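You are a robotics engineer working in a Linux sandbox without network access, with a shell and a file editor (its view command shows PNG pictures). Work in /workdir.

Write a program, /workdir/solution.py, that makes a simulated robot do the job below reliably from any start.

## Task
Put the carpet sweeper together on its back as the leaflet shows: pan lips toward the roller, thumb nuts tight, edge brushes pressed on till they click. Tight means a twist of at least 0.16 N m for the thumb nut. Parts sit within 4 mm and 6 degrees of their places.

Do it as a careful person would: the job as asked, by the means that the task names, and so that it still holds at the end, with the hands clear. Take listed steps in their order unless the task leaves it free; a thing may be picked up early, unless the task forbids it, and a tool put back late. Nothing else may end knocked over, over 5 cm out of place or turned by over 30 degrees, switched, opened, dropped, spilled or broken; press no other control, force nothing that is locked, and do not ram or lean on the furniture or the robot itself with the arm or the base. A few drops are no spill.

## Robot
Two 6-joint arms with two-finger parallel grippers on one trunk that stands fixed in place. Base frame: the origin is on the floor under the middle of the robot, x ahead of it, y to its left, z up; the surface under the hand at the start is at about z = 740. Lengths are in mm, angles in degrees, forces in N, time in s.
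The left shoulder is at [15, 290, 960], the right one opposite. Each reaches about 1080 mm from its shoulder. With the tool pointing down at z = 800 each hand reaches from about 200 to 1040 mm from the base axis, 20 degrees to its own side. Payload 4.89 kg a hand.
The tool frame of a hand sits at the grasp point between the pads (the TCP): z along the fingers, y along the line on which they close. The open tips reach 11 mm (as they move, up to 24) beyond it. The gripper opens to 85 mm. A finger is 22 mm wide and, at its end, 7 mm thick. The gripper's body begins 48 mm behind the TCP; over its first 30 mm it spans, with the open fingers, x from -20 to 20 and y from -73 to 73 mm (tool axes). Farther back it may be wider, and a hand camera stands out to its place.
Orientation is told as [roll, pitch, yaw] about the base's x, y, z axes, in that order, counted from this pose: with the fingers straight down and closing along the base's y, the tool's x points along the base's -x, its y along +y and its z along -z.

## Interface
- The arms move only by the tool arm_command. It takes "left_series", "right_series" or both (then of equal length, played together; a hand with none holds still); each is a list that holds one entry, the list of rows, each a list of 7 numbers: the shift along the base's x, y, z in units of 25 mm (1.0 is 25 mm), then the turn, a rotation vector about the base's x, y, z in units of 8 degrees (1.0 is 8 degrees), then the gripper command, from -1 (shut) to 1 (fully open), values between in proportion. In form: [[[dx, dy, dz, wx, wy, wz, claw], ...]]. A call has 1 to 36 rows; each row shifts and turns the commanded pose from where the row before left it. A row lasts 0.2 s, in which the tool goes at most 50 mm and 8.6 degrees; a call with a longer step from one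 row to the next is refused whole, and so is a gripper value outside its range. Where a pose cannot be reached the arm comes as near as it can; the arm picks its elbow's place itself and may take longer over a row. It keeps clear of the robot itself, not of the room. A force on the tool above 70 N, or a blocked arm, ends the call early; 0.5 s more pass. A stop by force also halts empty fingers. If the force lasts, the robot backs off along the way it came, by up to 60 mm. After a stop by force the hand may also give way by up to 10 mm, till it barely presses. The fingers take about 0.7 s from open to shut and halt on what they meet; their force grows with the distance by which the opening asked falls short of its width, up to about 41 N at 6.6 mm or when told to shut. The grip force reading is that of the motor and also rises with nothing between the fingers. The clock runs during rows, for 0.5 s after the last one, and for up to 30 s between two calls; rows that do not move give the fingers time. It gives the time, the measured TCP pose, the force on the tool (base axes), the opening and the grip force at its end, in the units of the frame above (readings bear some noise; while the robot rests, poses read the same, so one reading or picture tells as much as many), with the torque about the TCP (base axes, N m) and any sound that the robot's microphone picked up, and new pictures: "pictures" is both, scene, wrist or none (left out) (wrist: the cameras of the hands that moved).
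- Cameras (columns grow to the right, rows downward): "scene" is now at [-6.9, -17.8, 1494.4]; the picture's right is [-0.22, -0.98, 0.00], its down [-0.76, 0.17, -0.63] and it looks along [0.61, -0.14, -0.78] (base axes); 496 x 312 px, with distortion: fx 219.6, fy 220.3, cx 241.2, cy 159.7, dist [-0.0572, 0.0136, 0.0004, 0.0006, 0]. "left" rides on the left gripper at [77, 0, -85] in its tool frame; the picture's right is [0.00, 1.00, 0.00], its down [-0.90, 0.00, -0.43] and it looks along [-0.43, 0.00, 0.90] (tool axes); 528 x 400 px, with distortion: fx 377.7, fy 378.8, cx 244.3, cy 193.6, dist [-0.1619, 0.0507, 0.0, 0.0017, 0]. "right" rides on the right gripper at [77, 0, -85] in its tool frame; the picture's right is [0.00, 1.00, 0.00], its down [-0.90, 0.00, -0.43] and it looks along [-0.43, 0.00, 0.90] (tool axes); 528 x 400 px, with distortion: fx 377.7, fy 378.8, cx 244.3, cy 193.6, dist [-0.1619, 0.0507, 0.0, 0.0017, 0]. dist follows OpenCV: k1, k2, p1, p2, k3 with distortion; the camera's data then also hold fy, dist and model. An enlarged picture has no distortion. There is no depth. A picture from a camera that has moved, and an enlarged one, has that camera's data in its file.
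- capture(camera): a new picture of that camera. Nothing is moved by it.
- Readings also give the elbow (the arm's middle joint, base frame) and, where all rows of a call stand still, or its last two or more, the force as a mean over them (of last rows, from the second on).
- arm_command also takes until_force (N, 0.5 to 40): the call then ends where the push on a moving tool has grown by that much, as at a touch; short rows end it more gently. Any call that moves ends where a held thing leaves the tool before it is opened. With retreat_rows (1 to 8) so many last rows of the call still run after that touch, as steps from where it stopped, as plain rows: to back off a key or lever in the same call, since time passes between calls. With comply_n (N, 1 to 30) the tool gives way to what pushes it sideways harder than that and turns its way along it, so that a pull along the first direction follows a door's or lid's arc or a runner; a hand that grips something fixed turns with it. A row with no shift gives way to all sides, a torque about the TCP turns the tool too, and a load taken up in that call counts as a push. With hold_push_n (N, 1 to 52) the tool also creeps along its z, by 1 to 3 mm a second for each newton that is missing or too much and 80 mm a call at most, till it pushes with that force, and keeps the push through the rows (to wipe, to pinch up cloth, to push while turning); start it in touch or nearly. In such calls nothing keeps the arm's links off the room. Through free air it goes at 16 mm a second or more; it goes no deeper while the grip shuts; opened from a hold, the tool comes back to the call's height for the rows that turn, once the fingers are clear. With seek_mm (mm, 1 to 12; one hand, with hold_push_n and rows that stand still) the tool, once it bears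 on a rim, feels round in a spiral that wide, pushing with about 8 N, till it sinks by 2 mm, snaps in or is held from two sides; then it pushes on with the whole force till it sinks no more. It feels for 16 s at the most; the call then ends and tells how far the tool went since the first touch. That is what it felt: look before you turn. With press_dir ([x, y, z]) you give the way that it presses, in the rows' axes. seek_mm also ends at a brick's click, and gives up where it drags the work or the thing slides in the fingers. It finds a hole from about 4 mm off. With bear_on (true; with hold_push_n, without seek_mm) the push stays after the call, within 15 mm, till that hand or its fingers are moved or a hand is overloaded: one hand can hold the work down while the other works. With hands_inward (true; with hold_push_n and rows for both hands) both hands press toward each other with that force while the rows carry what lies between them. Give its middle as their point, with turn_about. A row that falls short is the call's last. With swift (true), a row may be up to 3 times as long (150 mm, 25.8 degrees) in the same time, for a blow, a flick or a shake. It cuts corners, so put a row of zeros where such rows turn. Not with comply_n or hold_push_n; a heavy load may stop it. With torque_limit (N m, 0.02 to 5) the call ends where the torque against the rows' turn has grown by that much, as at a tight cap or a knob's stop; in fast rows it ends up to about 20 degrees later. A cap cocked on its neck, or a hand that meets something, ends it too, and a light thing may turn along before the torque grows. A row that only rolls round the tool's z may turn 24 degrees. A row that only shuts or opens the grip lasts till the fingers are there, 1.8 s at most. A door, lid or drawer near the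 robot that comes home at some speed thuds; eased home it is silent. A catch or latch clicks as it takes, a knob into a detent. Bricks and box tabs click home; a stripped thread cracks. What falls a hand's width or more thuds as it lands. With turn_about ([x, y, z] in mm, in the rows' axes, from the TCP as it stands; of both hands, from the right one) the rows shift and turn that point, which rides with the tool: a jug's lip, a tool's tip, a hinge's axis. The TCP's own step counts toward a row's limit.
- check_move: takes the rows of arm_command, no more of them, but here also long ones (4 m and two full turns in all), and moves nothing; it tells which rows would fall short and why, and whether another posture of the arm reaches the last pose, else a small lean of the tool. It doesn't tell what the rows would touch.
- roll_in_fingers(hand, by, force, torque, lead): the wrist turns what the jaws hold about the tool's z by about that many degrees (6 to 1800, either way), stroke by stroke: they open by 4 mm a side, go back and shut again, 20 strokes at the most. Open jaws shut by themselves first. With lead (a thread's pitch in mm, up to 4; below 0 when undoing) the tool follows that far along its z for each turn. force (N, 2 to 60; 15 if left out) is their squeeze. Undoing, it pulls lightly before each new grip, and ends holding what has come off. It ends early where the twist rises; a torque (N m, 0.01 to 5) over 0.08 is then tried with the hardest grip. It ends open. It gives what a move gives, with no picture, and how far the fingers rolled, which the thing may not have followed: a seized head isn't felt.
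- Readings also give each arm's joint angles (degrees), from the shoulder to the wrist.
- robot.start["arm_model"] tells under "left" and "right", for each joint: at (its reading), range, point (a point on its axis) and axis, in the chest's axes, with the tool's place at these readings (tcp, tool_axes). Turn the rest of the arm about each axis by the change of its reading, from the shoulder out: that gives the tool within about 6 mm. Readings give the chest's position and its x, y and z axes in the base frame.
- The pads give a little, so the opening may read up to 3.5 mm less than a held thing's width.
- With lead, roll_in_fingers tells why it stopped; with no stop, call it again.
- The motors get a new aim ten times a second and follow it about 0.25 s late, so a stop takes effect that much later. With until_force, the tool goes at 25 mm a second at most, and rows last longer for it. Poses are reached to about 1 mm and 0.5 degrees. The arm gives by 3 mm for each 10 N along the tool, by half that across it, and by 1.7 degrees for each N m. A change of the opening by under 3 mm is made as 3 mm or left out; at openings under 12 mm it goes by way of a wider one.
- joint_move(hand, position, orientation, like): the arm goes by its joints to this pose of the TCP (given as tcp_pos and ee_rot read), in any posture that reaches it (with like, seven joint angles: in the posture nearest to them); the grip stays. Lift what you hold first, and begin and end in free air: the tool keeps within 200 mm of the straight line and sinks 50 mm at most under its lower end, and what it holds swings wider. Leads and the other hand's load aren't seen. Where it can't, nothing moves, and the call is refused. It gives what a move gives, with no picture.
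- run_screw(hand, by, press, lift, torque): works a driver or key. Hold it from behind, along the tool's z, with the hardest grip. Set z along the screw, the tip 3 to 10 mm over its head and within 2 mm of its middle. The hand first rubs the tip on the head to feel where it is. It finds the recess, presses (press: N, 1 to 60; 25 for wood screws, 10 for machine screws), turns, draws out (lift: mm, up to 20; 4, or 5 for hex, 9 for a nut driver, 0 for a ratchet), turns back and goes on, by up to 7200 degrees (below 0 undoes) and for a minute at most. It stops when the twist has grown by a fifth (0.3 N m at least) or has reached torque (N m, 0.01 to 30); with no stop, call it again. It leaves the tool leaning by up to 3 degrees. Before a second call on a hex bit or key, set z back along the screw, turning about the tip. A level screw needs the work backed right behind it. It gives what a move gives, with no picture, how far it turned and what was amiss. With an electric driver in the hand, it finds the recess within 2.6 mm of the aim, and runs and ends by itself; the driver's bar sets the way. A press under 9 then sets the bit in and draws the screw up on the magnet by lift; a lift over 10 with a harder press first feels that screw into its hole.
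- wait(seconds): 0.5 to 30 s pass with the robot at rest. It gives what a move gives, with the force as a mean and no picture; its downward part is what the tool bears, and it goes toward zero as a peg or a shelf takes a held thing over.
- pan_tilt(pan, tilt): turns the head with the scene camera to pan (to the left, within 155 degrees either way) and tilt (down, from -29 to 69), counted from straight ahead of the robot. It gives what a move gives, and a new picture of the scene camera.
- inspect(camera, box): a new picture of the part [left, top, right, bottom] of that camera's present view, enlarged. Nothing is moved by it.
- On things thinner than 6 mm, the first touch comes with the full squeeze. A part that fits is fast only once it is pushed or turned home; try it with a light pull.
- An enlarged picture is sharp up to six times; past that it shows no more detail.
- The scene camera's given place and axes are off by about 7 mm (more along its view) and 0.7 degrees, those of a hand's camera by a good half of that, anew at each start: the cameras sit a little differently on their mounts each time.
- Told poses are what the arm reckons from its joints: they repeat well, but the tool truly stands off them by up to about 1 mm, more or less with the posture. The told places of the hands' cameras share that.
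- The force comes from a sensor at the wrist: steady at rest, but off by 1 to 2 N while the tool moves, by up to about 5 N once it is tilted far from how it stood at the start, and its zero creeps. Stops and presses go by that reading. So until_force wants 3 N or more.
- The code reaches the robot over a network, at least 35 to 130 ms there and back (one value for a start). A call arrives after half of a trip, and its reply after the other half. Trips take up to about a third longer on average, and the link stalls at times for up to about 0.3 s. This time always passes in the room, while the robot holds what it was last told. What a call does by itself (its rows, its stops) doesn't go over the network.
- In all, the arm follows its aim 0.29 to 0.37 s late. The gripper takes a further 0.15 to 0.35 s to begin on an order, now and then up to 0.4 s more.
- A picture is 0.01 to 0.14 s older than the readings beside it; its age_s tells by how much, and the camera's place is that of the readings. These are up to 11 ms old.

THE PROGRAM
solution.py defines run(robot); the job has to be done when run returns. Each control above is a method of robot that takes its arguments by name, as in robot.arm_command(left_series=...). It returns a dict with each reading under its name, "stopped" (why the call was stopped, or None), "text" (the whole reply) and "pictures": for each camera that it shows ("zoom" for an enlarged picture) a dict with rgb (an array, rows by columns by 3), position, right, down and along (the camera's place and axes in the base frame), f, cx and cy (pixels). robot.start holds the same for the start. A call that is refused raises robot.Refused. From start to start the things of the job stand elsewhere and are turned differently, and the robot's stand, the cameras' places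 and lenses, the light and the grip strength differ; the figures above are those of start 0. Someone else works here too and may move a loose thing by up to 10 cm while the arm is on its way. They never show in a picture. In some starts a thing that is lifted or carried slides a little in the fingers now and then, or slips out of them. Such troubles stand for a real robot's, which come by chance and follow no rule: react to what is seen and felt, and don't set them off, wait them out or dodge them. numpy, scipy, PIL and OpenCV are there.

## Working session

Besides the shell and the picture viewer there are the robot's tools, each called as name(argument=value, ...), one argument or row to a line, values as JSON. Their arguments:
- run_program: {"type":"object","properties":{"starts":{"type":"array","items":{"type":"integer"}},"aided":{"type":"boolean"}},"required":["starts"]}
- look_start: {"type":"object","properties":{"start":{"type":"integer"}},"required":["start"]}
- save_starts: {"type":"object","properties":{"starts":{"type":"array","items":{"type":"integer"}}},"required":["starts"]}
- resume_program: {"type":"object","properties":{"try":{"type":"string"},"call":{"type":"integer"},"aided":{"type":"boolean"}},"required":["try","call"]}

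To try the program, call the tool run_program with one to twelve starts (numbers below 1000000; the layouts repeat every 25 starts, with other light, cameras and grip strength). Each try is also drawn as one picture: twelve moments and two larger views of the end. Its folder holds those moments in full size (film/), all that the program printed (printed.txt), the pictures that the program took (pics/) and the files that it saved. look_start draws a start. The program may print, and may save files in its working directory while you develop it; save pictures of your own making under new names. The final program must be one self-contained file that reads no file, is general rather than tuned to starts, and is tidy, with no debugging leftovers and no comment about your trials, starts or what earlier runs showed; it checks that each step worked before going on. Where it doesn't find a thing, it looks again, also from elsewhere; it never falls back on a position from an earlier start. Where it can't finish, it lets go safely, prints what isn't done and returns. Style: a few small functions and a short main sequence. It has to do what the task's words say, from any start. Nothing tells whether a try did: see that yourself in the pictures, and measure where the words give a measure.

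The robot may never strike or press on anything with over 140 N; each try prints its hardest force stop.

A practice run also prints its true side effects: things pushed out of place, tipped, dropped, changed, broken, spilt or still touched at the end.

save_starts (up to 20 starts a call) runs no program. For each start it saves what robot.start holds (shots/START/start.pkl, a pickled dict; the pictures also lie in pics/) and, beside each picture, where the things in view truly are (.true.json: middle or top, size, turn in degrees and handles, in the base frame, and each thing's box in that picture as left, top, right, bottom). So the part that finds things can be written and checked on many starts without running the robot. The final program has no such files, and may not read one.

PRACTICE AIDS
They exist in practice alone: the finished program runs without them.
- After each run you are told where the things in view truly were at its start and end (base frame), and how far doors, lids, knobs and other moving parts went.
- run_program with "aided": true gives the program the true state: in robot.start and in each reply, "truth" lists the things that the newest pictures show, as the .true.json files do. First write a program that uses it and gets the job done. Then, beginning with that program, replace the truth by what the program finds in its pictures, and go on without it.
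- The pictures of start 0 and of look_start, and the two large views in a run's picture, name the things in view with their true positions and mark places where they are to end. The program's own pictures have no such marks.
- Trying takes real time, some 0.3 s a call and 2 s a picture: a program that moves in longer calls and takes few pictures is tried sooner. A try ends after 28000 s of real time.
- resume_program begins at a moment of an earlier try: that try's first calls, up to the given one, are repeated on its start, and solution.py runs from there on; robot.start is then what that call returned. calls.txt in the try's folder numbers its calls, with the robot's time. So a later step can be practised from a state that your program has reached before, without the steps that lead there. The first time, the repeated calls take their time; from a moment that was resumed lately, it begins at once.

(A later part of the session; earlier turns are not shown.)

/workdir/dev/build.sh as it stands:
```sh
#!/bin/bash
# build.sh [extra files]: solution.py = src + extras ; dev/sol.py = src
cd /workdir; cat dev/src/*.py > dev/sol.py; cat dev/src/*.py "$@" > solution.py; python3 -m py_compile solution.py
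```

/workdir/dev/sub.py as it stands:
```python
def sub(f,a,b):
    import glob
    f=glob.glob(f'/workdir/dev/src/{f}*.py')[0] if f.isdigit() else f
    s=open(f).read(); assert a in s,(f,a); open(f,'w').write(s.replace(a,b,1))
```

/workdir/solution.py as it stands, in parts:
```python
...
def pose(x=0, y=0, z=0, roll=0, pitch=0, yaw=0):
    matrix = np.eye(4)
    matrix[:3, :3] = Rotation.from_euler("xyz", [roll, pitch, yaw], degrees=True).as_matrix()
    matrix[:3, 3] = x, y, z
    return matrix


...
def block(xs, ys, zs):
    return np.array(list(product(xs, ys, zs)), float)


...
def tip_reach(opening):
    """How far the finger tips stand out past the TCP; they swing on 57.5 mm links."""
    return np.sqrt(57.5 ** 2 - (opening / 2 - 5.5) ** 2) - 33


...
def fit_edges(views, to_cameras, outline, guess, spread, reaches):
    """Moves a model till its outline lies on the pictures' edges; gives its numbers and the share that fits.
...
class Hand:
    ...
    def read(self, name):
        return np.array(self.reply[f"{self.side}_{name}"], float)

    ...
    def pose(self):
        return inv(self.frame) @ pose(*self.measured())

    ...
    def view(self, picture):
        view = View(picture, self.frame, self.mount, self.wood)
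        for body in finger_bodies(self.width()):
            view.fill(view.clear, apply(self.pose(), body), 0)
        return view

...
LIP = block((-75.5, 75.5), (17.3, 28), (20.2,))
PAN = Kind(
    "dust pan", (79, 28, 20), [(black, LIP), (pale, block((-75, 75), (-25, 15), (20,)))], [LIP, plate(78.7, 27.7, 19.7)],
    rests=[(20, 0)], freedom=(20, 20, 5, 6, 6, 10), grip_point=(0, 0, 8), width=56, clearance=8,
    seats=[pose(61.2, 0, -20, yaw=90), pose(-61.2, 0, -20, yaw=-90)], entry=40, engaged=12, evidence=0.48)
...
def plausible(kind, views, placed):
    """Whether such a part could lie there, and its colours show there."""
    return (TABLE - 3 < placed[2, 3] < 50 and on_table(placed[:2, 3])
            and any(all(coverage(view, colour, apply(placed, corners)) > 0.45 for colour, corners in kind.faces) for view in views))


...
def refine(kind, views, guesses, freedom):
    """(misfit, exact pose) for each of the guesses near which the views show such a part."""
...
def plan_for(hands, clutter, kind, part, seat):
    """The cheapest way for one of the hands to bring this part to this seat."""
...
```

```bash
cd /workdir && cp solution.py /tmp/before.py && cd dev && python3 - <<'EOF'
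from sub import sub
import glob
def brk(f, before, after, indent):
    sub(f, before+' '+after, before+'\n'+' '*indent+after)
brk('50','shifts=(0, -30, 30),','holder=block((-82',4)
brk('50','[middle * end, 0, 0]','for middle, x, y in',14)
brk('50','(PAN, LIP)],','NUT: [',14)
brk('50','np.zeros(7),','x_scale=spread, loss="soft_l1"',25)
brk('50','pixel, False) < 0','for pixel in',25)
brk('50','for colour, corners in kind.faces)','for view in views))',20)
brk('50','patches[1:], start),','start, kind.freedom)',27)
brk('50','for amiss, placed in found','if amiss < kind.tolerance and plausible',19)
brk('50','inv(view.camera) @ guess), poses)','for view in views))]',31)
brk('50','guess), guess, freedom)','for guess in guesses if all(patches)]',12)
brk('50','yaw=yaw) for x, y, z, yaw in','product(np.arange(-9',19)
brk('50','@ pose(*-lip)','for placed in found[:2]',18)
brk('50','in refine(kind, views, found, kind.freedom)','if plausible(kind, views, placed)]',12)
brk('60','/ 300, placed)','for view in views for amiss',21)
brk('60','for placed in some','if but is None or',18)
brk('60','-120, 120),','key=lambda yaw',23)
brk('60','BOARD), yaw=turn)','@ pose(min(0, 62',19)
sub('60','''fit_edges(views, lambda trial: [inv(view.camera) @ guess @ pose(*trial[:2], yaw=trial[2]) for view in views],
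                                   lambda view''','''fit_edges(
        views, lambda trial: [inv(view.camera) @ guess @ pose(*trial[:2], yaw=trial[2]) for view in views],
        lambda view''')
brk('70','tip + np.r_[3:40:9]),','block((-16, 16)',24)
brk('70','np.array([1, 13])).ravel(),','(-tip_reach',17)
brk('70','plan_for(hands, clutter, posture, part, seat)','for posture, part in zip',35)
brk('80','30 - hand.opening)) @ start,','until_force=40)',22)
brk('80','Not fitted:",','", ".join',14)
sub('70','''        grasp = pose(y=y, yaw=spin) @ (point @ pose(shift) if kind.round else pose(shift) @ point) @ pose(z=tip_reach(kind.width) - 4)
''','''        grasp = (pose(y=y, yaw=spin) @ (point @ pose(shift) if kind.round else pose(shift) @ point)
                 @ pose(z=tip_reach(kind.width) - 4))
''')
brk('60','(21 if posture.round else 30)','for other in self.loose',55)
EOF
cd /workdir && dev/build.sh && awk 'length>120 {print FILENAME":"FNR": "length": "$0}' dev/src/*.py; python3 -c "
import ast;print(ast.dump(ast.parse(open('/tmp/before.py').read()))==ast.dump(ast.parse(open('solution.py').read())))"
```

```text
dev/src/20_view.py:68: 122:     return np.stack([map_coordinates(layers[..., i], where, order=1, mode="nearest") for i in range(layers.shape[2])], -1)
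dev/src/40_shell.py:9: 121: SHELL_SHIFTS = np.array([pose(x, y, yaw=yaw) for x, y, yaw in product(range(-39, 40, 3), range(-39, 40, 3), (-2, 0, 2))])
dev/src/40_shell.py:71: 125:     stands = [pose(-75, 25 * side, 200), pose(-25, 45 * side, 160, yaw=90 * side), pose(-25, 45 * side, 160, yaw=-90 * side),
dev/src/50_parts.py:49: 121:     "dust pan", (79, 28, 20), [(black, LIP), (pale, block((-75, 75), (-25, 15), (20,)))], [LIP, plate(78.7, 27.7, 19.7)],
dev/src/50_parts.py:68: 122:     rests=[(2, 0)], freedom=(20, 20, 3, 4, 2, 10), grip_point=(-30, -8.3, 0), width=32, clearance=12, shifts=(0, -20, 20))
dev/src/50_parts.py:78: 125:     rests=[(22, 0), (19.5, 36), (26, 90)], freedom=(20, 20, 5, 15, 15, 0.01), grip_point=(0, 0, 0), width=51.5, clearance=14,
dev/src/50_parts.py:91: 125:     rests=[(6, 0), (11, 33), (11.5, 90)], freedom=(20, 20, 3, 15, 15, 0.01), grip_point=(0, 0, 0.5), width=22.5, clearance=9,
dev/src/50_parts.py:96: 125:     rests=[(14, 0), (12.3, 81), (14, 180)], freedom=(20, 20, 3, 15, 15, 0.01), grip_point=(0, 0, -7), width=26, clearance=10,
dev/src/50_parts.py:148: 122:         targets.append((view, ways, extents.max(0) + 0.5, whole, norm(guess[:3, 3] - view.camera[:3, 3]) / view.focal[0]))
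dev/src/50_parts.py:182: 122:                             outline_of(kind), np.zeros(6), freedom, np.maximum(np.array([2.5, 2.5, 1.3, 0.8]) * scale, 2))
dev/src/60_bench.py:30: 123:         return any(apart(placed, seat) < 18 for kind in LEAFLET if posture in POSTURES[kind] for seat in self.fitted[kind])
dev/src/60_bench.py:47: 121:         shift = (pose(), pose(50, 70, 10), pose(90, -70, 0), pose(-20, 130, -20), pose(-30, -130, -20))[self.surveys % 5]
dev/src/60_bench.py:119: 124:         return placed if tilt(placed) > (9 if kind is FLAT_WIPER else 2.5) else pose(*placed[:3, 3], yaw=numbers(placed)[5])
dev/src/60_bench.py:134: 121:     """The pose of the part in or by this seat, after a second look if it is not plainly in it; None if there is none."""
dev/src/70_plan.py:62: 122:     """The hand's pose about the part's middle that stands it up as far as the wrist allows, and the tilt that is left."""
dev/src/70_plan.py:91: 121:     """Takes the loose part of this kind off the list that is easiest to fetch; any that lies by the seat comes first."""
dev/src/80_handle.py:82: 123:     """A strip that has caught with one end dips into the slot with the other: slides it till that meets the slot's end."""
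True
```

```bash
cd /workdir && rm -rf dev/src_v9 && cp -r dev/src dev/src_v9 && cp solution.py dev/final_v9.py && grep -c "OPT\|_LOG\|pickle" solution.py; wc -l solution.py; tail -22 solution.py
```

```text
0
1409 solution.py
        for seat in kind.seats:
            fit_part(bench, kind, seat)
        for posture in POSTURES[kind]:
            bench.loose[posture].clear()


def run(robot):
    frame = find_shell(robot)
    if frame is None:
        print("Nothing is done: the sweeper's shell was not found.")
        return
    bench = Bench(robot, frame)
    try:
        assemble(bench)
        print("The sweeper is put together.")
    except (Failed, Mishap, robot.Refused) as trouble:
        missing = {kind.name: len(kind.seats) - len(bench.fitted[kind]) for kind in LEAFLET}
        print(f"Stopped, as {trouble}. Not fitted:",
              ", ".join(f"{count} x {name}" for name, count in missing.items() if count))
    for step, hand in product((come_free, Hand.park), bench.hands.values()):
        with suppress(Mishap, robot.Refused):
            step(hand)
```

run_program(
  starts=[20,21,22,23,24,200,301,402,504,607,711,813],
)

```text
start 20: the program ran to its end; ended at 1555 s after 544 calls; force stops 0; side effects: none; picture: runs/030_start20/film.png
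truly, at the start (base frame, mm): dust pan middle [856.0, -342.0, 766.0], turned -23.0 degrees; dust pan middle [685.0, -295.0, 769.0], turned -97.0 degrees; brush roller middle [596.0, -279.0, 780.0], turned -97.0 degrees; sweeper wheel middle [858.0, 348.0, 780.0], turned -97.0 degrees; sweeper wheel middle [846.0, 249.0, 780.0], turned -97.0 degrees; sweeper wheel middle [774.0, 359.0, 780.0], turned -97.0 degrees; sweeper wheel middle [761.0, 260.0, 780.0], turned -97.0 degrees; axle cover middle [678.0, 321.0, 760.0], turned -7.0 degrees; axle cover middle [598.0, 331.0, 760.0], turned -7.0 degrees; wiper strip middle [516.0, -273.0, 767.0], turned -97.0 degrees; thumb nut middle [592.0, 212.0, 755.0], turned 94.0 degrees; thumb nut middle [515.0, 126.0, 746.0], turned -157.0 degrees; thumb nut middle [523.0, 191.0, 750.0], turned -122.0 degrees; thumb nut middle [563.0, 138.0, 755.0], turned -97.0 degrees; edge brush middle [523.0, 65.0, 763.0], turned -94.0 degrees; edge brush middle [516.0, 1.0, 763.0], turned -5.0 degrees
truly, at the end (base frame, mm): dust pan middle [800.0, -8.0, 773.0], turned -97.0 degrees; dust pan middle [679.0, 9.0, 773.0], turned 83.0 degrees; brush roller middle [740.0, 0.0, 783.0], turned -98.0 degrees; sweeper wheel middle [692.0, -97.0, 783.0], turned -97.0 degrees; sweeper wheel middle [762.0, -107.0, 783.0], turned -97.0 degrees; sweeper wheel middle [718.0, 107.0, 783.0], turned -97.0 degrees; sweeper wheel middle [789.0, 98.0, 783.0], turned -97.0 degrees; axle cover middle [727.0, -101.0, 794.0], turned 82.0 degrees; axle cover middle [753.0, 102.0, 794.0], turned 83.0 degrees; wiper strip middle [835.0, -12.0, 791.0], turned -97.0 degrees; thumb nut middle [810.0, -113.0, 802.0], turned 95.0 degrees; thumb nut middle [670.0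, 113.0, 802.0], turned -173.0 degrees; thumb nut middle [837.0, 92.0, 802.0], turned -126.0 degrees; thumb nut middle [644.0, -91.0, 802.0], turned -168.0 degrees; edge brush middle [716.0, 153.0, 795.0], turned -4.0 degrees; edge brush middle [677.0, -141.0, 795.0], turned 86.0 degrees
The sweeper is put together.

start 21: the program ran to its end; ended at 1687 s after 622 calls; force stops 0; side effects: none; picture: runs/030_start21/film.png
truly, at the start (base frame, mm): dust pan middle [773.0, -490.0, 769.0], turned -101.0 degrees; dust pan middle [681.0, -411.0, 769.0], turned -102.0 degrees; brush roller middle [594.0, -388.0, 780.0], turned -102.0 degrees; sweeper wheel middle [903.0, 217.0, 780.0], turned -102.0 degrees; sweeper wheel middle [883.0, 119.0, 780.0], turned -102.0 degrees; sweeper wheel middle [820.0, 234.0, 780.0], turned -102.0 degrees; sweeper wheel middle [800.0, 136.0, 780.0], turned -102.0 degrees; axle cover middle [721.0, 204.0, 760.0], turned -12.0 degrees; axle cover middle [643.0, 220.0, 760.0], turned -12.0 degrees; wiper strip middle [514.0, -376.0, 767.0], turned -102.0 degrees; thumb nut middle [643.0, 93.0, 755.0], turned 3.0 degrees; thumb nut middle [760.0, 86.0, 755.0], turned 1.0 degrees; thumb nut middle [583.0, 194.0, 751.0], turned 15.0 degrees; thumb nut middle [592.0, 30.0, 755.0], turned -102.0 degrees; edge brush middle [577.0, -25.0, 763.0], turned -168.0 degrees; edge brush middle [541.0, -82.0, 763.0], turned -44.0 degrees
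truly, at the end (base frame, mm): dust pan middle [699.0, -107.0, 773.0], turned 78.0 degrees; dust pan middle [818.0, -133.0, 773.0], turned -102.0 degrees; brush roller middle [759.0, -120.0, 783.0], turned -102.0 degrees; sweeper wheel middle [703.0, -213.0, 783.0], turned -102.0 degrees; sweeper wheel middle [745.0, -12.0, 783.0], turned -102.0 degrees; sweeper wheel middle [816.0, -27.0, 783.0], turned -102.0 degrees; sweeper wheel middle [772.0, -229.0, 783.0], turned -102.0 degrees; axle cover middle [780.0, -20.0, 794.0], turned 78.0 degrees; axle cover middle [738.0, -221.0, 794.0], turned -102.0 degrees; wiper strip middle [851.0, -140.0, 791.0], turned -102.0 degrees; thumb nut middle [655.0, -203.0, 802.0], turned -20.0 degrees; thumb nut middle [862.0, -37.0, 802.0], turned -47.0 degrees; thumb nut middle [698.0, -2.0, 802.0], turned 5.0 degrees; edge brush middle [685.0, -256.0, 795.0], turned -80.0 degrees; edge brush middle [832.0, 16.0, 795.0], turned 45.0 degrees; edge brush middle [746.0, 34.0, 795.0], turned 90.0 degrees
The sweeper is put together.

start 22: the program ran to its end; ended at 1499 s after 528 calls; force stops 0; side effects: none; picture: runs/030_start22/film.png
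truly, at the start (base frame, mm): dust pan middle [722.0, -283.0, 769.0], turned -83.0 degrees; dust pan middle [630.0, -295.0, 769.0], turned -83.0 degrees; brush roller middle [540.0, -301.0, 780.0], turned -83.0 degrees; sweeper wheel middle [637.0, 371.0, 780.0], turned -83.0 degrees; sweeper wheel middle [650.0, 272.0, 780.0], turned -83.0 degrees; sweeper wheel middle [553.0, 361.0, 780.0], turned -83.0 degrees; sweeper wheel middle [565.0, 261.0, 780.0], turned -83.0 degrees; axle cover middle [469.0, 300.0, 760.0], turned 7.0 degrees; axle cover middle [390.0, 290.0, 760.0], turned 7.0 degrees; wiper strip middle [461.0, -316.0, 767.0], turned -83.0 degrees; thumb nut middle [465.0, 121.0, 755.0], turned -103.0 degrees; thumb nut middle [657.0, 207.0, 755.0], turned -171.0 degrees; thumb nut middle [362.0, 156.0, 755.0], turned 44.0 degrees; thumb nut middle [595.0, 207.0, 755.0], turned 33.0 degrees; edge brush middle [395.0, -9.0, 763.0], turned 158.0 degrees; edge brush middle [411.0, -197.0, 763.0], turned 110.0 degrees
truly, at the end (base frame, mm): dust pan middle [671.0, 12.0, 773.0], turned -83.0 degrees; dust pan middle [549.0, -2.0, 773.0], turned 97.0 degrees; brush roller middle [610.0, 5.0, 783.0], turned -83.0 degrees; sweeper wheel middle [587.0, -102.0, 783.0], turned -82.0 degrees; sweeper wheel middle [632.0, 112.0, 783.0], turned -83.0 degrees; sweeper wheel middle [658.0, -93.0, 783.0], turned -82.0 degrees; sweeper wheel middle [561.0, 103.0, 783.0], turned -83.0 degrees; axle cover middle [597.0, 107.0, 794.0], turned 97.0 degrees; axle cover middle [623.0, -97.0, 794.0], turned -83.0 degrees; wiper strip middle [704.0, 17.0, 791.0], turned -83.0 degrees; thumb nut middle [513.0, 96.0, 802.0], turned -49.0 degrees; thumb nut middle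 [680.0, 118.0, 802.0], turned 101.0 degrees; thumb nut middle [706.0, -86.0, 802.0], turned 33.0 degrees; thumb nut middle [540.0, -108.0, 802.0], turned 56.0 degrees; edge brush middle [635.0, 157.0, 795.0], turned -112.0 degrees; edge brush middle [672.0, -136.0, 795.0], turned -161.0 degrees
The sweeper is put together.

start 23: the program ran to its end; ended at 1658 s after 581 calls; force stops 0; side effects: none; picture: runs/030_start23/film.png
truly, at the start (base frame, mm): dust pan middle [824.0, -161.0, 769.0], turned 84.0 degrees; dust pan middle [687.0, -138.0, 769.0], turned -77.0 degrees; brush roller middle [597.0, -153.0, 780.0], turned -77.0 degrees; sweeper wheel middle [624.0, 526.0, 780.0], turned -77.0 degrees; sweeper wheel middle [647.0, 428.0, 780.0], turned -77.0 degrees; sweeper wheel middle [541.0, 506.0, 780.0], turned -77.0 degrees; sweeper wheel middle [564.0, 409.0, 780.0], turned -77.0 degrees; axle cover middle [464.0, 437.0, 760.0], turned 13.0 degrees; axle cover middle [387.0, 419.0, 760.0], turned 13.0 degrees; wiper strip middle [520.0, -176.0, 767.0], turned -77.0 degrees; thumb nut middle [609.0, 351.0, 755.0], turned 29.0 degrees; thumb nut middle [512.0, 324.0, 755.0], turned 119.0 degrees; thumb nut middle [361.0, 272.0, 751.0], turned 103.0 degrees; thumb nut middle [394.0, 231.0, 755.0], turned 124.0 degrees; edge brush middle [462.0, 184.0, 763.0], turned -79.0 degrees; edge brush middle [437.0, 58.0, 763.0], turned -46.0 degrees
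truly, at the end (base frame, mm): dust pan middle [695.0, 172.0, 773.0], turned -77.0 degrees; dust pan middle [574.0, 146.0, 773.0], turned 103.0 degrees; brush roller middle [634.0, 159.0, 783.0], turned -77.0 degrees; sweeper wheel middle [576.0, 251.0, 783.0], turned -77.0 degrees; sweeper wheel middle [623.0, 50.0, 783.0], turned -77.0 degrees; sweeper wheel middle [646.0, 268.0, 783.0], turned -77.0 degrees; sweeper wheel middle [693.0, 66.0, 783.0], turned -77.0 degrees; axle cover middle [657.0, 58.0, 794.0], turned 103.0 degrees; axle cover middle [611.0, 259.0, 794.0], turned 103.0 degrees; wiper strip middle [727.0, 180.0, 791.0], turned -77.0 degrees; thumb nut middle [576.0, 40.0, 802.0], turned 47.0 degrees; thumb nut middle [740.0, 78.0, 802.0], turned 125.0 degrees; thumb nut middle [529.0, 240.0, 802.0], turned 118.0 degrees; thumb nut middle [693.0, 278.0, 802.0], turned 151.0 degrees; edge brush middle [711.0, 25.0, 795.0], turned -1.0 degrees; edge brush middle [558.0, 293.0, 795.0], turned 45.0 degrees
Trying the dust pan again: stopped in row 5 (left hand): the held thing left the tool; the commanded pose is now the measured one
The sweeper is put together.

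start 24: the program ran to its end; ended at 1722 s after 631 calls; force stops 1, the hardest at 70 N; side effects: none; picture: runs/030_start24/film.png
truly, at the start (base frame, mm): dust pan middle [742.0, -360.0, 769.0], turned -177.0 degrees; dust pan middle [608.0, -301.0, 769.0], turned -80.0 degrees; brush roller middle [518.0, -311.0, 780.0], turned -80.0 degrees; sweeper wheel middle [587.0, 364.0, 780.0], turned -80.0 degrees; sweeper wheel middle [604.0, 266.0, 780.0], turned -80.0 degrees; sweeper wheel middle [503.0, 350.0, 780.0], turned -80.0 degrees; sweeper wheel middle [520.0, 252.0, 780.0], turned -80.0 degrees; axle cover middle [422.0, 286.0, 760.0], turned 10.0 degrees; axle cover middle [344.0, 273.0, 760.0], turned 10.0 degrees; wiper strip middle [440.0, -330.0, 767.0], turned -80.0 degrees; thumb nut middle [411.0, 142.0, 755.0], turned -80.0 degrees; thumb nut middle [639.0, 203.0, 755.0], turned -64.0 degrees; thumb nut middle [368.0, -203.0, 751.0], turned -156.0 degrees; thumb nut middle [325.0, 73.0, 752.0], turned 8.0 degrees; edge brush middle [430.0, 19.0, 763.0], turned 142.0 degrees; edge brush middle [428.0, -119.0, 763.0], turned 175.0 degrees
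truly, at the end (base frame, mm): dust pan middle [636.0, 9.0, 773.0], turned -80.0 degrees; dust pan middle [514.0, -13.0, 773.0], turned 100.0 degrees; brush roller middle [576.0, -2.0, 783.0], turned -80.0 degrees; sweeper wheel middle [628.0, -98.0, 783.0], turned -80.0 degrees; sweeper wheel middle [557.0, -110.0, 783.0], turned -80.0 degrees; sweeper wheel middle [594.0, 105.0, 783.0], turned -80.0 degrees; sweeper wheel middle [523.0, 93.0, 783.0], turned -80.0 degrees; axle cover middle [592.0, -104.0, 794.0], turned -80.0 degrees; axle cover middle [559.0, 100.0, 794.0], turned 99.0 degrees; wiper strip middle [669.0, 14.0, 791.0], turned -80.0 degrees; thumb nut middle [675.0, -90.0, 802.0], turned -93.0 degrees; thumb nut middle [641.0, 113.0, 802.0], turned -59.0 degrees; thumb nut middle [510.0, -118.0, 802.0], turned -160.0 degrees; thumb nut middle [475.0, 85.0, 802.0], turned -3.0 degrees; edge brush middle [507.0, 136.0, 795.0], turned -128.0 degrees; edge brush middle [643.0, -141.0, 795.0], turned -95.0 degrees
Trying the wiper strip again: stopped in row 5 (right hand): the held thing left the tool; the commanded pose is now the measured one
Trying the edge brush again: stopped in row 2 (right hand): the force on the tool passed its limit at 70 N (the readings are from after the stop); the commanded pose is now the measured one
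The sweeper is put together.

start 200: the program ran to its end; ended at 1598 s after 548 calls; force stops 0; side effects: none; picture: runs/030_start200/film.png
truly, at the start (base frame, mm): dust pan middle [669.0, -490.0, 769.0], turned -17.0 degrees; dust pan middle [548.0, -445.0, 769.0], turned -104.0 degrees; brush roller middle [461.0, -419.0, 780.0], turned -104.0 degrees; sweeper wheel middle [790.0, 175.0, 780.0], turned -104.0 degrees; sweeper wheel middle [767.0, 78.0, 780.0], turned -104.0 degrees; sweeper wheel middle [708.0, 195.0, 780.0], turned -104.0 degrees; sweeper wheel middle [684.0, 98.0, 780.0], turned -104.0 degrees; axle cover middle [608.0, 168.0, 760.0], turned -14.0 degrees; axle cover middle [530.0, 187.0, 760.0], turned -14.0 degrees; wiper strip middle [382.0, -405.0, 767.0], turned -104.0 degrees; thumb nut middle [534.0, -33.0, 755.0], turned 13.0 degrees; thumb nut middle [469.0, 26.0, 755.0], turned 36.0 degrees; thumb nut middle [453.0, 92.0, 752.0], turned 149.0 degrees; thumb nut middle [744.0, 19.0, 755.0], turned -141.0 degrees; edge brush middle [477.0, -220.0, 763.0], turned -59.0 degrees; edge brush middle [466.0, -46.0, 763.0], turned -80.0 degrees
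truly, at the end (base frame, mm): dust pan middle [695.0, -172.0, 773.0], turned -104.0 degrees; dust pan middle [575.0, -141.0, 773.0], turned 76.0 degrees; brush roller middle [634.0, -157.0, 783.0], turned -104.0 degrees; sweeper wheel middle [625.0, -48.0, 783.0], turned -104.0 degrees; sweeper wheel middle [694.0, -66.0, 783.0], turned -104.0 degrees; sweeper wheel middle [575.0, -249.0, 783.0], turned -104.0 degrees; sweeper wheel middle [645.0, -266.0, 783.0], turned -103.0 degrees; axle cover middle [660.0, -57.0, 794.0], turned 76.0 degrees; axle cover middle [610.0, -256.0, 794.0], turned 76.0 degrees; wiper strip middle [727.0, -180.0, 791.0], turned -104.0 degrees; thumb nut middle [578.0, -37.0, 802.0], turned -7.0 degrees; thumb nut middle [528.0, -237.0, 802.0], turned 28.0 degrees; thumb nut middle [692.0, -277.0, 802.0], turned 143.0 degrees; edge brush middle [713.0, -24.0, 795.0], turned 31.0 degrees; edge brush middle [557.0, -290.0, 795.0], turned 7.0 degrees; edge brush middle [627.0, -3.0, 795.0], turned 54.0 degrees
The sweeper is put together.

start 301: the program ran to its end; ended at 1854 s after 693 calls; force stops 0; side effects: none; picture: runs/030_start301/film.png
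truly, at the start (base frame, mm): dust pan middle [718.0, -545.0, 760.0], turned -114.0 degrees; dust pan middle [534.0, -472.0, 769.0], turned -104.0 degrees; brush roller middle [447.0, -446.0, 780.0], turned -104.0 degrees; sweeper wheel middle [775.0, 149.0, 780.0], turned -104.0 degrees; sweeper wheel middle [752.0, 52.0, 780.0], turned -104.0 degrees; sweeper wheel middle [693.0, 169.0, 780.0], turned -104.0 degrees; sweeper wheel middle [669.0, 72.0, 780.0], turned -104.0 degrees; axle cover middle [593.0, 141.0, 760.0], turned -14.0 degrees; axle cover middle [515.0, 160.0, 760.0], turned -14.0 degrees; wiper strip middle [368.0, -432.0, 767.0], turned -104.0 degrees; thumb nut middle [637.0, 28.0, 755.0], turned 103.0 degrees; thumb nut middle [403.0, -81.0, 751.0], turned -166.0 degrees; thumb nut middle [455.0, 137.0, 751.0], turned 177.0 degrees; thumb nut middle [423.0, 2.0, 751.0], turned 19.0 degrees; edge brush middle [464.0, -59.0, 763.0], turned 69.0 degrees; edge brush middle [402.0, -193.0, 763.0], turned -140.0 degrees
truly, at the end (base frame, mm): dust pan middle [560.0, -169.0, 773.0], turned 76.0 degrees; dust pan middle [680.0, -199.0, 773.0], turned -104.0 degrees; brush roller middle [620.0, -183.0, 783.0], turned -104.0 degrees; sweeper wheel middle [680.0, -93.0, 783.0], turned -104.0 degrees; sweeper wheel middle [631.0, -292.0, 783.0], turned -104.0 degrees; sweeper wheel middle [610.0, -75.0, 783.0], turned -104.0 degrees; sweeper wheel middle [561.0, -275.0, 783.0], turned -104.0 degrees; axle cover middle [644.0, -84.0, 794.0], turned 76.0 degrees; axle cover middle [595.0, -283.0, 794.0], turned 76.0 degrees; wiper strip middle [713.0, -206.0, 791.0], turned -104.0 degrees; thumb nut middle [726.0, -103.0, 802.0], turned 19.0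 degrees; thumb nut middle [563.0, -63.0, 802.0], turned -161.0 degrees; thumb nut middle [677.0, -303.0, 802.0], turned 165.0 degrees; thumb nut middle [514.0, -264.0, 802.0], turned -7.0 degrees; edge brush middle [628.0, -338.0, 795.0], turned 158.0 degrees; edge brush middle [542.0, -317.0, 795.0], turned -170.0 degrees
Trying the thumb nut again: the thumb nut is not in its seat
Trying the thumb nut again: something is in the fingers' way
Trying the thumb nut again: something is in the fingers' way
Trying the thumb nut again: the thumb nut had to be moved first
Trying the edge brush again: stopped in row 7 (right hand): the held thing left the tool; the commanded pose is now the measured one
The sweeper is put together.

start 402: the program ran to its end; ended at 1740 s after 645 calls; force stops 0; side effects: none; picture: runs/030_start402/film.png
truly, at the start (base frame, mm): dust pan middle [733.0, -493.0, 766.0], turned -26.0 degrees; dust pan middle [568.0, -416.0, 769.0], turned 75.0 degrees; brush roller middle [470.0, -428.0, 780.0], turned -98.0 degrees; sweeper wheel middle [735.0, 198.0, 780.0], turned -98.0 degrees; sweeper wheel middle [722.0, 99.0, 780.0], turned -98.0 degrees; sweeper wheel middle [651.0, 209.0, 780.0], turned -98.0 degrees; sweeper wheel middle [638.0, 110.0, 780.0], turned -98.0 degrees; axle cover middle [555.0, 171.0, 760.0], turned -8.0 degrees; axle cover middle [475.0, 182.0, 760.0], turned -8.0 degrees; wiper strip middle [389.0, -422.0, 767.0], turned -98.0 degrees; thumb nut middle [394.0, -11.0, 751.0], turned 51.0 degrees; thumb nut middle [462.0, -12.0, 755.0], turned -177.0 degrees; thumb nut middle [430.0, 233.0, 751.0], turned -131.0 degrees; thumb nut middle [379.0, -109.0, 746.0], turned 86.0 degrees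; edge brush middle [354.0, -240.0, 752.0], turned 64.0 degrees; edge brush middle [465.0, -117.0, 763.0], turned 111.0 degrees
truly, at the end (base frame, mm): dust pan middle [555.0, -140.0, 773.0], turned 82.0 degrees; dust pan middle [677.0, -158.0, 773.0], turned -98.0 degrees; brush roller middle [616.0, -148.0, 783.0], turned -98.0 degrees; sweeper wheel middle [665.0, -52.0, 783.0], turned -98.0 degrees; sweeper wheel middle [637.0, -255.0, 783.0], turned -98.0 degrees; sweeper wheel middle [594.0, -42.0, 783.0], turned -98.0 degrees; sweeper wheel middle [566.0, -246.0, 783.0], turned -97.0 degrees; axle cover middle [629.0, -47.0, 794.0], turned 82.0 degrees; axle cover middle [602.0, -250.0, 794.0], turned -98.0 degrees; wiper strip middle [710.0, -162.0, 791.0], turned -98.0 degrees; thumb nut middle [519.0, -240.0, 802.0], turned 47.0 degrees; thumb nut middle [685.0, -262.0, 802.0], turned -178.0 degrees; thumb nut middle [546.0, -35.0, 802.0], turned -148.0 degrees; thumb nut middle [713.0, -58.0, 802.0], turned 15.0 degrees; edge brush middle [552.0, -290.0, 795.0], turned 103.0 degrees; edge brush middle [679.0, -8.0, 795.0], turned -159.0 degrees
Trying the axle cover again: stopped in row 5 (right hand): the held thing left the tool; the commanded pose is now the measured one
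Trying the thumb nut again: stopped in row 5 (right hand): the held thing left the tool; the commanded pose is now the measured one
The sweeper is put together.

start 504: the program ran to its end; ended at 1615 s after 583 calls; force stops 0; side effects: none; picture: runs/030_start504/film.png
truly, at the start (base frame, mm): dust pan middle [899.0, -322.0, 766.0], turned -16.0 degrees; dust pan middle [713.0, -336.0, 769.0], turned -87.0 degrees; brush roller middle [622.0, -336.0, 780.0], turned -87.0 degrees; sweeper wheel middle [764.0, 328.0, 780.0], turned -87.0 degrees; sweeper wheel middle [769.0, 228.0, 780.0], turned -87.0 degrees; sweeper wheel middle [679.0, 323.0, 780.0], turned -87.0 degrees; sweeper wheel middle [685.0, 223.0, 780.0], turned -87.0 degrees; axle cover middle [591.0, 268.0, 760.0], turned 3.0 degrees; axle cover middle [511.0, 263.0, 760.0], turned 3.0 degrees; wiper strip middle [542.0, -346.0, 767.0], turned -87.0 degrees; thumb nut middle [782.0, 171.0, 755.0], turned 13.0 degrees; thumb nut middle [663.0, 169.0, 755.0], turned 81.0 degrees; thumb nut middle [497.0, 140.0, 755.0], turned -54.0 degrees; thumb nut middle [455.0, 234.0, 746.0], turned 79.0 degrees; edge brush middle [577.0, 3.0, 763.0], turned 41.0 degrees; edge brush middle [494.0, -179.0, 763.0], turned 26.0 degrees
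truly, at the end (base frame, mm): dust pan middle [650.0, -40.0, 773.0], turned 93.0 degrees; dust pan middle [773.0, -31.0, 773.0], turned -87.0 degrees; brush roller middle [711.0, -36.0, 783.0], turned -87.0 degrees; sweeper wheel middle [669.0, 65.0, 783.0], turned -86.0 degrees; sweeper wheel middle [741.0, 69.0, 783.0], turned -86.0 degrees; sweeper wheel middle [682.0, -141.0, 783.0], turned -86.0 degrees; sweeper wheel middle [754.0, -136.0, 783.0], turned -86.0 degrees; axle cover middle [718.0, -139.0, 794.0], turned -87.0 degrees; axle cover middle [706.0, 67.0, 794.0], turned 93.0 degrees; wiper strip middle [806.0, -30.0, 791.0], turned -87.0 degrees; thumb nut middle [621.0, 63.0, 802.0], turned 59.0 degrees; thumb nut middle [789.0, 73.0, 802.0], turned 41.0 degrees; thumb nut middle [634.0, -143.0, 802.0], turned 60.0 degrees; edge brush middle [676.0, -186.0, 795.0], turned 132.0 degrees; edge brush middle [659.0, 110.0, 795.0], turned 113.0 degrees; edge brush middle [747.0, 115.0, 795.0], turned 121.0 degrees
Trying the axle cover again: stopped in row 1 (left hand): the held thing left the tool; the commanded pose is now the measured one
The sweeper is put together.

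start 607: the program ran to its end; ended at 1667 s after 587 calls; force stops 0; side effects: none; picture: runs/030_start607/film.png
truly, at the start (base frame, mm): dust pan middle [751.0, -448.0, 767.0], turned 28.0 degrees; dust pan middle [608.0, -382.0, 769.0], turned -105.0 degrees; brush roller middle [522.0, -354.0, 780.0], turned -105.0 degrees; sweeper wheel middle [862.0, 234.0, 780.0], turned -105.0 degrees; sweeper wheel middle [837.0, 137.0, 780.0], turned -105.0 degrees; sweeper wheel middle [780.0, 255.0, 780.0], turned -105.0 degrees; sweeper wheel middle [755.0, 159.0, 780.0], turned -105.0 degrees; axle cover middle [680.0, 230.0, 760.0], turned -15.0 degrees; axle cover middle [603.0, 250.0, 760.0], turned -15.0 degrees; wiper strip middle [443.0, -339.0, 767.0], turned -105.0 degrees; thumb nut middle [752.0, 87.0, 755.0], turned -99.0 degrees; thumb nut middle [828.0, 81.0, 755.0], turned -58.0 degrees; thumb nut middle [516.0, 49.0, 755.0], turned -153.0 degrees; thumb nut middle [532.0, 207.0, 746.0], turned 47.0 degrees; edge brush middle [525.0, -174.0, 763.0], turned 27.0 degrees; edge brush middle [562.0, -40.0, 763.0], turned 163.0 degrees
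truly, at the end (base frame, mm): dust pan middle [642.0, -80.0, 773.0], turned 75.0 degrees; dust pan middle [759.0, -111.0, 773.0], turned -105.0 degrees; brush roller middle [700.0, -96.0, 783.0], turned -105.0 degrees; sweeper wheel middle [639.0, -186.0, 783.0], turned -105.0 degrees; sweeper wheel middle [762.0, -6.0, 783.0], turned -105.0 degrees; sweeper wheel middle [692.0, 13.0, 783.0], turned -105.0 degrees; sweeper wheel middle [708.0, -204.0, 783.0], turned -105.0 degrees; axle cover middle [727.0, 4.0, 794.0], turned 75.0 degrees; axle cover middle [673.0, -194.0, 794.0], turned 75.0 degrees; wiper strip middle [792.0, -120.0, 791.0], turned -105.0 degrees; thumb nut middle [646.0, 26.0, 802.0], turned -103.0 degrees; thumb nut middle [593.0, -173.0, 802.0], turned -8.0 degrees; thumb nut middle [755.0, -216.0, 802.0], turned -165.0 degrees; thumb nut middle [808.0, -17.0, 802.0], turned 42.0 degrees; edge brush middle [705.0, -250.0, 795.0], turned 119.0 degrees; edge brush middle [696.0, 59.0, 795.0], turned -107.0 degrees
Trying the thumb nut again: something is in the fingers' way
The sweeper is put together.

start 711: the program ran to its end; ended at 1582 s after 529 calls; force stops 0; side effects: none; picture: runs/030_start711/film.png
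truly, at the start (base frame, mm): dust pan middle [881.0, -409.0, 764.0], turned -140.0 degrees; dust pan middle [670.0, -336.0, 769.0], turned -93.0 degrees; brush roller middle [580.0, -327.0, 780.0], turned -93.0 degrees; sweeper wheel middle [793.0, 318.0, 780.0], turned -93.0 degrees; sweeper wheel middle [788.0, 218.0, 780.0], turned -93.0 degrees; sweeper wheel middle [708.0, 323.0, 780.0], turned -93.0 degrees; sweeper wheel middle [703.0, 223.0, 780.0], turned -93.0 degrees; axle cover middle [615.0, 277.0, 760.0], turned -3.0 degrees; axle cover middle [536.0, 281.0, 760.0], turned -3.0 degrees; wiper strip middle [500.0, -328.0, 767.0], turned -93.0 degrees; thumb nut middle [478.0, 168.0, 751.0], turned 180.0 degrees; thumb nut middle [477.0, 267.0, 746.0], turned 77.0 degrees; thumb nut middle [517.0, 142.0, 755.0], turned -93.0 degrees; thumb nut middle [493.0, 94.0, 755.0], turned 105.0 degrees; edge brush middle [575.0, 6.0, 763.0], turned 70.0 degrees; edge brush middle [478.0, -26.0, 763.0], turned 44.0 degrees
truly, at the end (base frame, mm): dust pan middle [640.0, -35.0, 773.0], turned 87.0 degrees; dust pan middle [763.0, -42.0, 773.0], turned -93.0 degrees; brush roller middle [702.0, -38.0, 783.0], turned -93.0 degrees; sweeper wheel middle [732.0, -142.0, 783.0], turned -93.0 degrees; sweeper wheel middle [660.0, -139.0, 783.0], turned -93.0 degrees; sweeper wheel middle [671.0, 67.0, 783.0], turned -93.0 degrees; sweeper wheel middle [743.0, 64.0, 783.0], turned -93.0 degrees; axle cover middle [697.0, -140.0, 794.0], turned 87.0 degrees; axle cover middle [707.0, 66.0, 794.0], turned 87.0 degrees; wiper strip middle [797.0, -43.0, 791.0], turned -93.0 degrees; thumb nut middle [781.0, -145.0, 802.0], turned 180.0 degrees; thumb nut middle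 [623.0, 69.0, 802.0], turned 61.0 degrees; thumb nut middle [791.0, 61.0, 802.0], turned -103.0 degrees; thumb nut middle [613.0, -136.0, 802.0], turned 58.0 degrees; edge brush middle [665.0, 112.0, 795.0], turned 160.0 degrees; edge brush middle [650.0, -183.0, 795.0], turned 132.0 degrees
The sweeper is put together.

start 813: the program ran to its end; ended at 1640 s after 591 calls; force stops 0; side effects: none; picture: runs/030_start813/film.png
truly, at the start (base frame, mm): dust pan middle [806.0, -458.0, 766.0], turned -170.0 degrees; dust pan middle [635.0, -416.0, 769.0], turned -104.0 degrees; brush roller middle [548.0, -388.0, 780.0], turned -104.0 degrees; sweeper wheel middle [884.0, 202.0, 780.0], turned -104.0 degrees; sweeper wheel middle [859.0, 105.0, 780.0], turned -104.0 degrees; sweeper wheel middle [802.0, 223.0, 780.0], turned -104.0 degrees; sweeper wheel middle [777.0, 126.0, 780.0], turned -104.0 degrees; axle cover middle [702.0, 197.0, 760.0], turned -14.0 degrees; axle cover middle [624.0, 217.0, 760.0], turned -14.0 degrees; wiper strip middle [469.0, -373.0, 767.0], turned -104.0 degrees; thumb nut middle [596.0, 58.0, 755.0], turned -44.0 degrees; thumb nut middle [773.0, 69.0, 755.0], turned 62.0 degrees; thumb nut middle [560.0, 92.0, 755.0], turned 151.0 degrees; thumb nut middle [552.0, 49.0, 755.0], turned -22.0 degrees; edge brush middle [564.0, -234.0, 763.0], turned 87.0 degrees; edge brush middle [469.0, -241.0, 763.0], turned 14.0 degrees
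truly, at the end (base frame, mm): dust pan middle [666.0, -114.0, 773.0], turned 76.0 degrees; dust pan middle [783.0, -144.0, 773.0], turned -105.0 degrees; brush roller middle [725.0, -128.0, 783.0], turned -104.0 degrees; sweeper wheel middle [715.0, -20.0, 783.0], turned -105.0 degrees; sweeper wheel middle [785.0, -38.0, 783.0], turned -104.0 degrees; sweeper wheel middle [664.0, -219.0, 783.0], turned -104.0 degrees; sweeper wheel middle [733.0, -237.0, 783.0], turned -105.0 degrees; axle cover middle [750.0, -29.0, 794.0], turned 76.0 degrees; axle cover middle [699.0, -227.0, 794.0], turned -104.0 degrees; wiper strip middle [816.0, -153.0, 791.0], turned -104.0 degrees; thumb nut middle [617.0, -207.0, 802.0], turned -107.0 degrees; thumb nut middle [832.0, -50.0, 802.0], turned 110.0 degrees; thumb nut middle [780.0, -249.0, 802.0], turned -160.0 degrees; thumb nut middle [669.0, -8.0, 802.0], turned -31.0 degrees; edge brush middle [730.0, -283.0, 795.0], turned 178.0 degrees; edge brush middle [645.0, -261.0, 795.0], turned 104.0 degrees
Trying the axle cover again: the axle cover is not between the fingers
The sweeper is put together.
```

```bash
cd /workdir && cmp solution.py dev/final_v9.py && cmp solution.py runs/030_start20/solution.py && echo same; ls -d runs/03*; ls runs/030_start24 runs/030_start24/film; for r in runs/030*; do echo "== $r"; cut -c1-130 $r/printed.txt; done; sed -n 440,631p runs/030_start24/calls.txt | awk '{printf "%s:%s:%s ", $1,$2,substr($4,1,3)} END{print ""}'; ls runs/030_start24/pics | grep png | tail -45 | tr '\n' ' '
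```

```text
same
runs/030_start20
runs/030_start200
runs/030_start21
runs/030_start22
runs/030_start23
runs/030_start24
runs/030_start301
runs/030_start402
runs/030_start504
runs/030_start607
runs/030_start711
runs/030_start813
runs/030_start24:
calls.txt
film
film.png
pics
printed.txt
solution.py

runs/030_start24/film:
00_0s.png
01_49s.png
02_92s.png
03_147s.png
04_214s.png
05_297s.png
06_419s.png
07_668s.png
08_1009s.png
09_1301s.png
10_1524s.png
11_1722s.png
== runs/030_start20
The sweeper is put together.
== runs/030_start200
The sweeper is put together.
== runs/030_start21
The sweeper is put together.
== runs/030_start22
The sweeper is put together.
== runs/030_start23
Trying the dust pan again: stopped in row 5 (left hand): the held thing left the tool; the commanded pose is now the measured one
The sweeper is put together.
== runs/030_start24
Trying the wiper strip again: stopped in row 5 (right hand): the held thing left the tool; the commanded pose is now the measured 
Trying the edge brush again: stopped in row 2 (right hand): the force on the tool passed its limit at 70 N (the readings are from 
The sweeper is put together.
== runs/030_start301
Trying the thumb nut again: the thumb nut is not in its seat
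Trying the thumb nut again: something is in the fingers' way
Trying the thumb nut again: something is in the fingers' way
Trying the thumb nut again: the thumb nut had to be moved first
Trying the edge brush again: stopped in row 7 (right hand): the held thing left the tool; the commanded pose is now the measured o
The sweeper is put together.
== runs/030_start402
Trying the axle cover again: stopped in row 5 (right hand): the held thing left the tool; the commanded pose is now the measured o
Trying the thumb nut again: stopped in row 5 (right hand): the held thing left the tool; the commanded pose is now the measured on
The sweeper is put together.
== runs/030_start504
Trying the axle cover again: stopped in row 1 (left hand): the held thing left the tool; the commanded pose is now the measured on
The sweeper is put together.
== runs/030_start607
Trying the thumb nut again: something is in the fingers' way
The sweeper is put together.
== runs/030_start711
The sweeper is put together.
== runs/030_start813
Trying the axle cover again: the axle cover is not between the fingers
The sweeper is put together.
440:1361.6:ins 441:1364.2:arm 442:1364.3:ins 443:1368.2:arm 444:1370.4:arm 445:1371.5:arm 446:1373.5:arm 447:1377.8:arm 448:1380.2:arm 449:1381.8:arm 450:1383.5:arm 451:1385.3:arm 452:1386.6:arm 453:1388.4:arm 454:1389.9:arm 455:1391.3:arm 456:1392.8:arm 457:1398.0:arm 458:1400.7:arm 459:1400.8:ins 460:1403.4:arm 461:1403.5:ins 462:1406.2:arm 463:1410.3:arm 464:1411.9:arm 465:1414.6:arm 466:1418.0:arm 467:1419.1:arm 468:1420.7:arm 469:1421.8:arm 470:1422.8:arm 471:1424.1:arm 472:1425.3:arm 473:1426.2:arm 474:1427.5:arm 475:1428.7:arm 476:1429.7:arm 477:1431.0:arm 478:1432.6:arm 479:1433.8:arm 480:1435.1:arm 481:1436.7:arm 482:1439.4:arm 483:1439.5:ins 484:1442.1:arm 485:1442.2:ins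 486:1445.6:arm 487:1447.8:arm 488:1448.9:arm 489:1450.9:arm 490:1455.3:arm 491:1457.7:arm 492:1459.0:arm 493:1460.8:arm 494:1462.1:arm 495:1463.5:arm 496:1465.9:arm 497:1467.3:arm 498:1469.7:arm 499:1474.1:arm 500:1476.5:arm 501:1476.6:ins 502:1479.2:arm 503:1479.3:ins 504:1481.3:arm 505:1485.5:arm 506:1487.0:arm 507:1489.6:arm 508:1492.3:arm 509:1493.4:arm 510:1494.3:arm 511:1495.4:arm 512:1496.8:arm 513:1498.3:arm 514:1501.1:arm 515:1501.2:ins 516:1504.0:arm 517:1504.1:ins 518:1508.0:arm 519:1508.1:cap 520:1510.3:arm 521:1510.4:cap 522:1512.6:arm 523:1512.7:cap 524:1516.3:arm 525:1521.5:arm 526:1521.6:cap 527:1524.0:arm 528:1524.1:cap 529:1526.4:arm 530:1526.5:cap 531:1530.8:arm 532:1534.4:arm 533:1534.5:ins 534:1537.1:arm 535:1537.2:ins 536:1539.3:arm 537:1539.4:ins 538:1541.9:arm 539:1542.1:ins 540:1548.1:arm 541:1550.9:arm 542:1553.4:arm 543:1555.0:arm 544:1556.7:arm 545:1563.4:arm 546:1566.5:arm 547:1567.6:arm 548:1569.0:arm 549:1570.5:arm 550:1574.2:arm 551:1574.3:ins 552:1576.8:arm 553:1577.0:ins 554:1579.5:arm 555:1583.6:arm 556:1585.2:arm 557:1587.0:arm 558:1590.3:arm 559:1591.5:arm 560:1593.1:arm 561:1594.2:arm 562:1595.2:arm 563:1596.9:arm 564:1598.0:arm 565:1599.3:arm 566:1600.8:arm 567:1603.6:arm 568:1603.7:ins 569:1606.3:arm 570:1606.4:ins 571:1610.3:arm 572:1612.5:arm 573:1613.7:arm 574:1615.6:arm 575:1619.8:arm 576:1622.1:arm 577:1623.7:arm 578:1625.4:arm 579:1627.2:arm 580:1628.5:arm 581:1630.3:arm 582:1631.8:arm 583:1633.2:arm 584:1634.8:arm 585:1639.0:arm 586:1641.7:arm 587:1641.8:ins 588:1644.4:arm 589:1644.5:ins 590:1647.1:arm 591:1651.2:arm 592:1652.8:arm 593:1654.5:arm 594:1657.9:arm 595:1659.0:arm 596:1660.6:arm 597:1661.8:arm 598:1662.7:arm 599:1664.0:arm 600:1665.2:arm 601:1666.1:arm 602:1667.4:arm 603:1668.5:arm 604:1669.5:arm 605:1671.2:arm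 606:1672.4:arm 607:1673.8:arm 608:1675.3:arm 609:1678.1:arm 610:1678.2:ins 611:1680.8:arm 612:1680.9:ins 613:1683.4:arm 614:1685.5:arm 615:1686.7:arm 616:1688.6:arm 617:1693.2:arm 618:1696.4:arm 619:1698.0:arm 620:1699.7:arm 621:1701.5:arm 622:1702.9:arm 623:1704.3:arm 624:1705.8:arm 625:1707.2:arm 626:1708.8:arm 627:1710.3:arm 628:1711.2:arm 629:1712.8:arm 630:1717.6:arm 631:1722.3:arm 
342_zoom.png 344_zoom.png 352_zoom.png 362_zoom.png 364_zoom.png 383_zoom.png 385_zoom.png 392_zoom.png 403_zoom.png 405_zoom.png 421_zoom.png 423_zoom.png 430_zoom.png 450_zoom.png 452_zoom.png 469_zoom.png 471_zoom.png 493_zoom.png 495_zoom.png 513_zoom.png 515_zoom.png 537_zoom.png 539_zoom.png 556_zoom.png 558_zoom.png 570_zoom.png 572_zoom.png 574_right.png 576_right.png 578_right.png 581_left.png 584_left.png 586_left.png 589_zoom.png 591_zoom.png 593_zoom.png 595_zoom.png 607_zoom.png 609_zoom.png 624_zoom.png 627_zoom.png 644_zoom.png 646_zoom.png 667_zoom.png 669_zoom.png 
```

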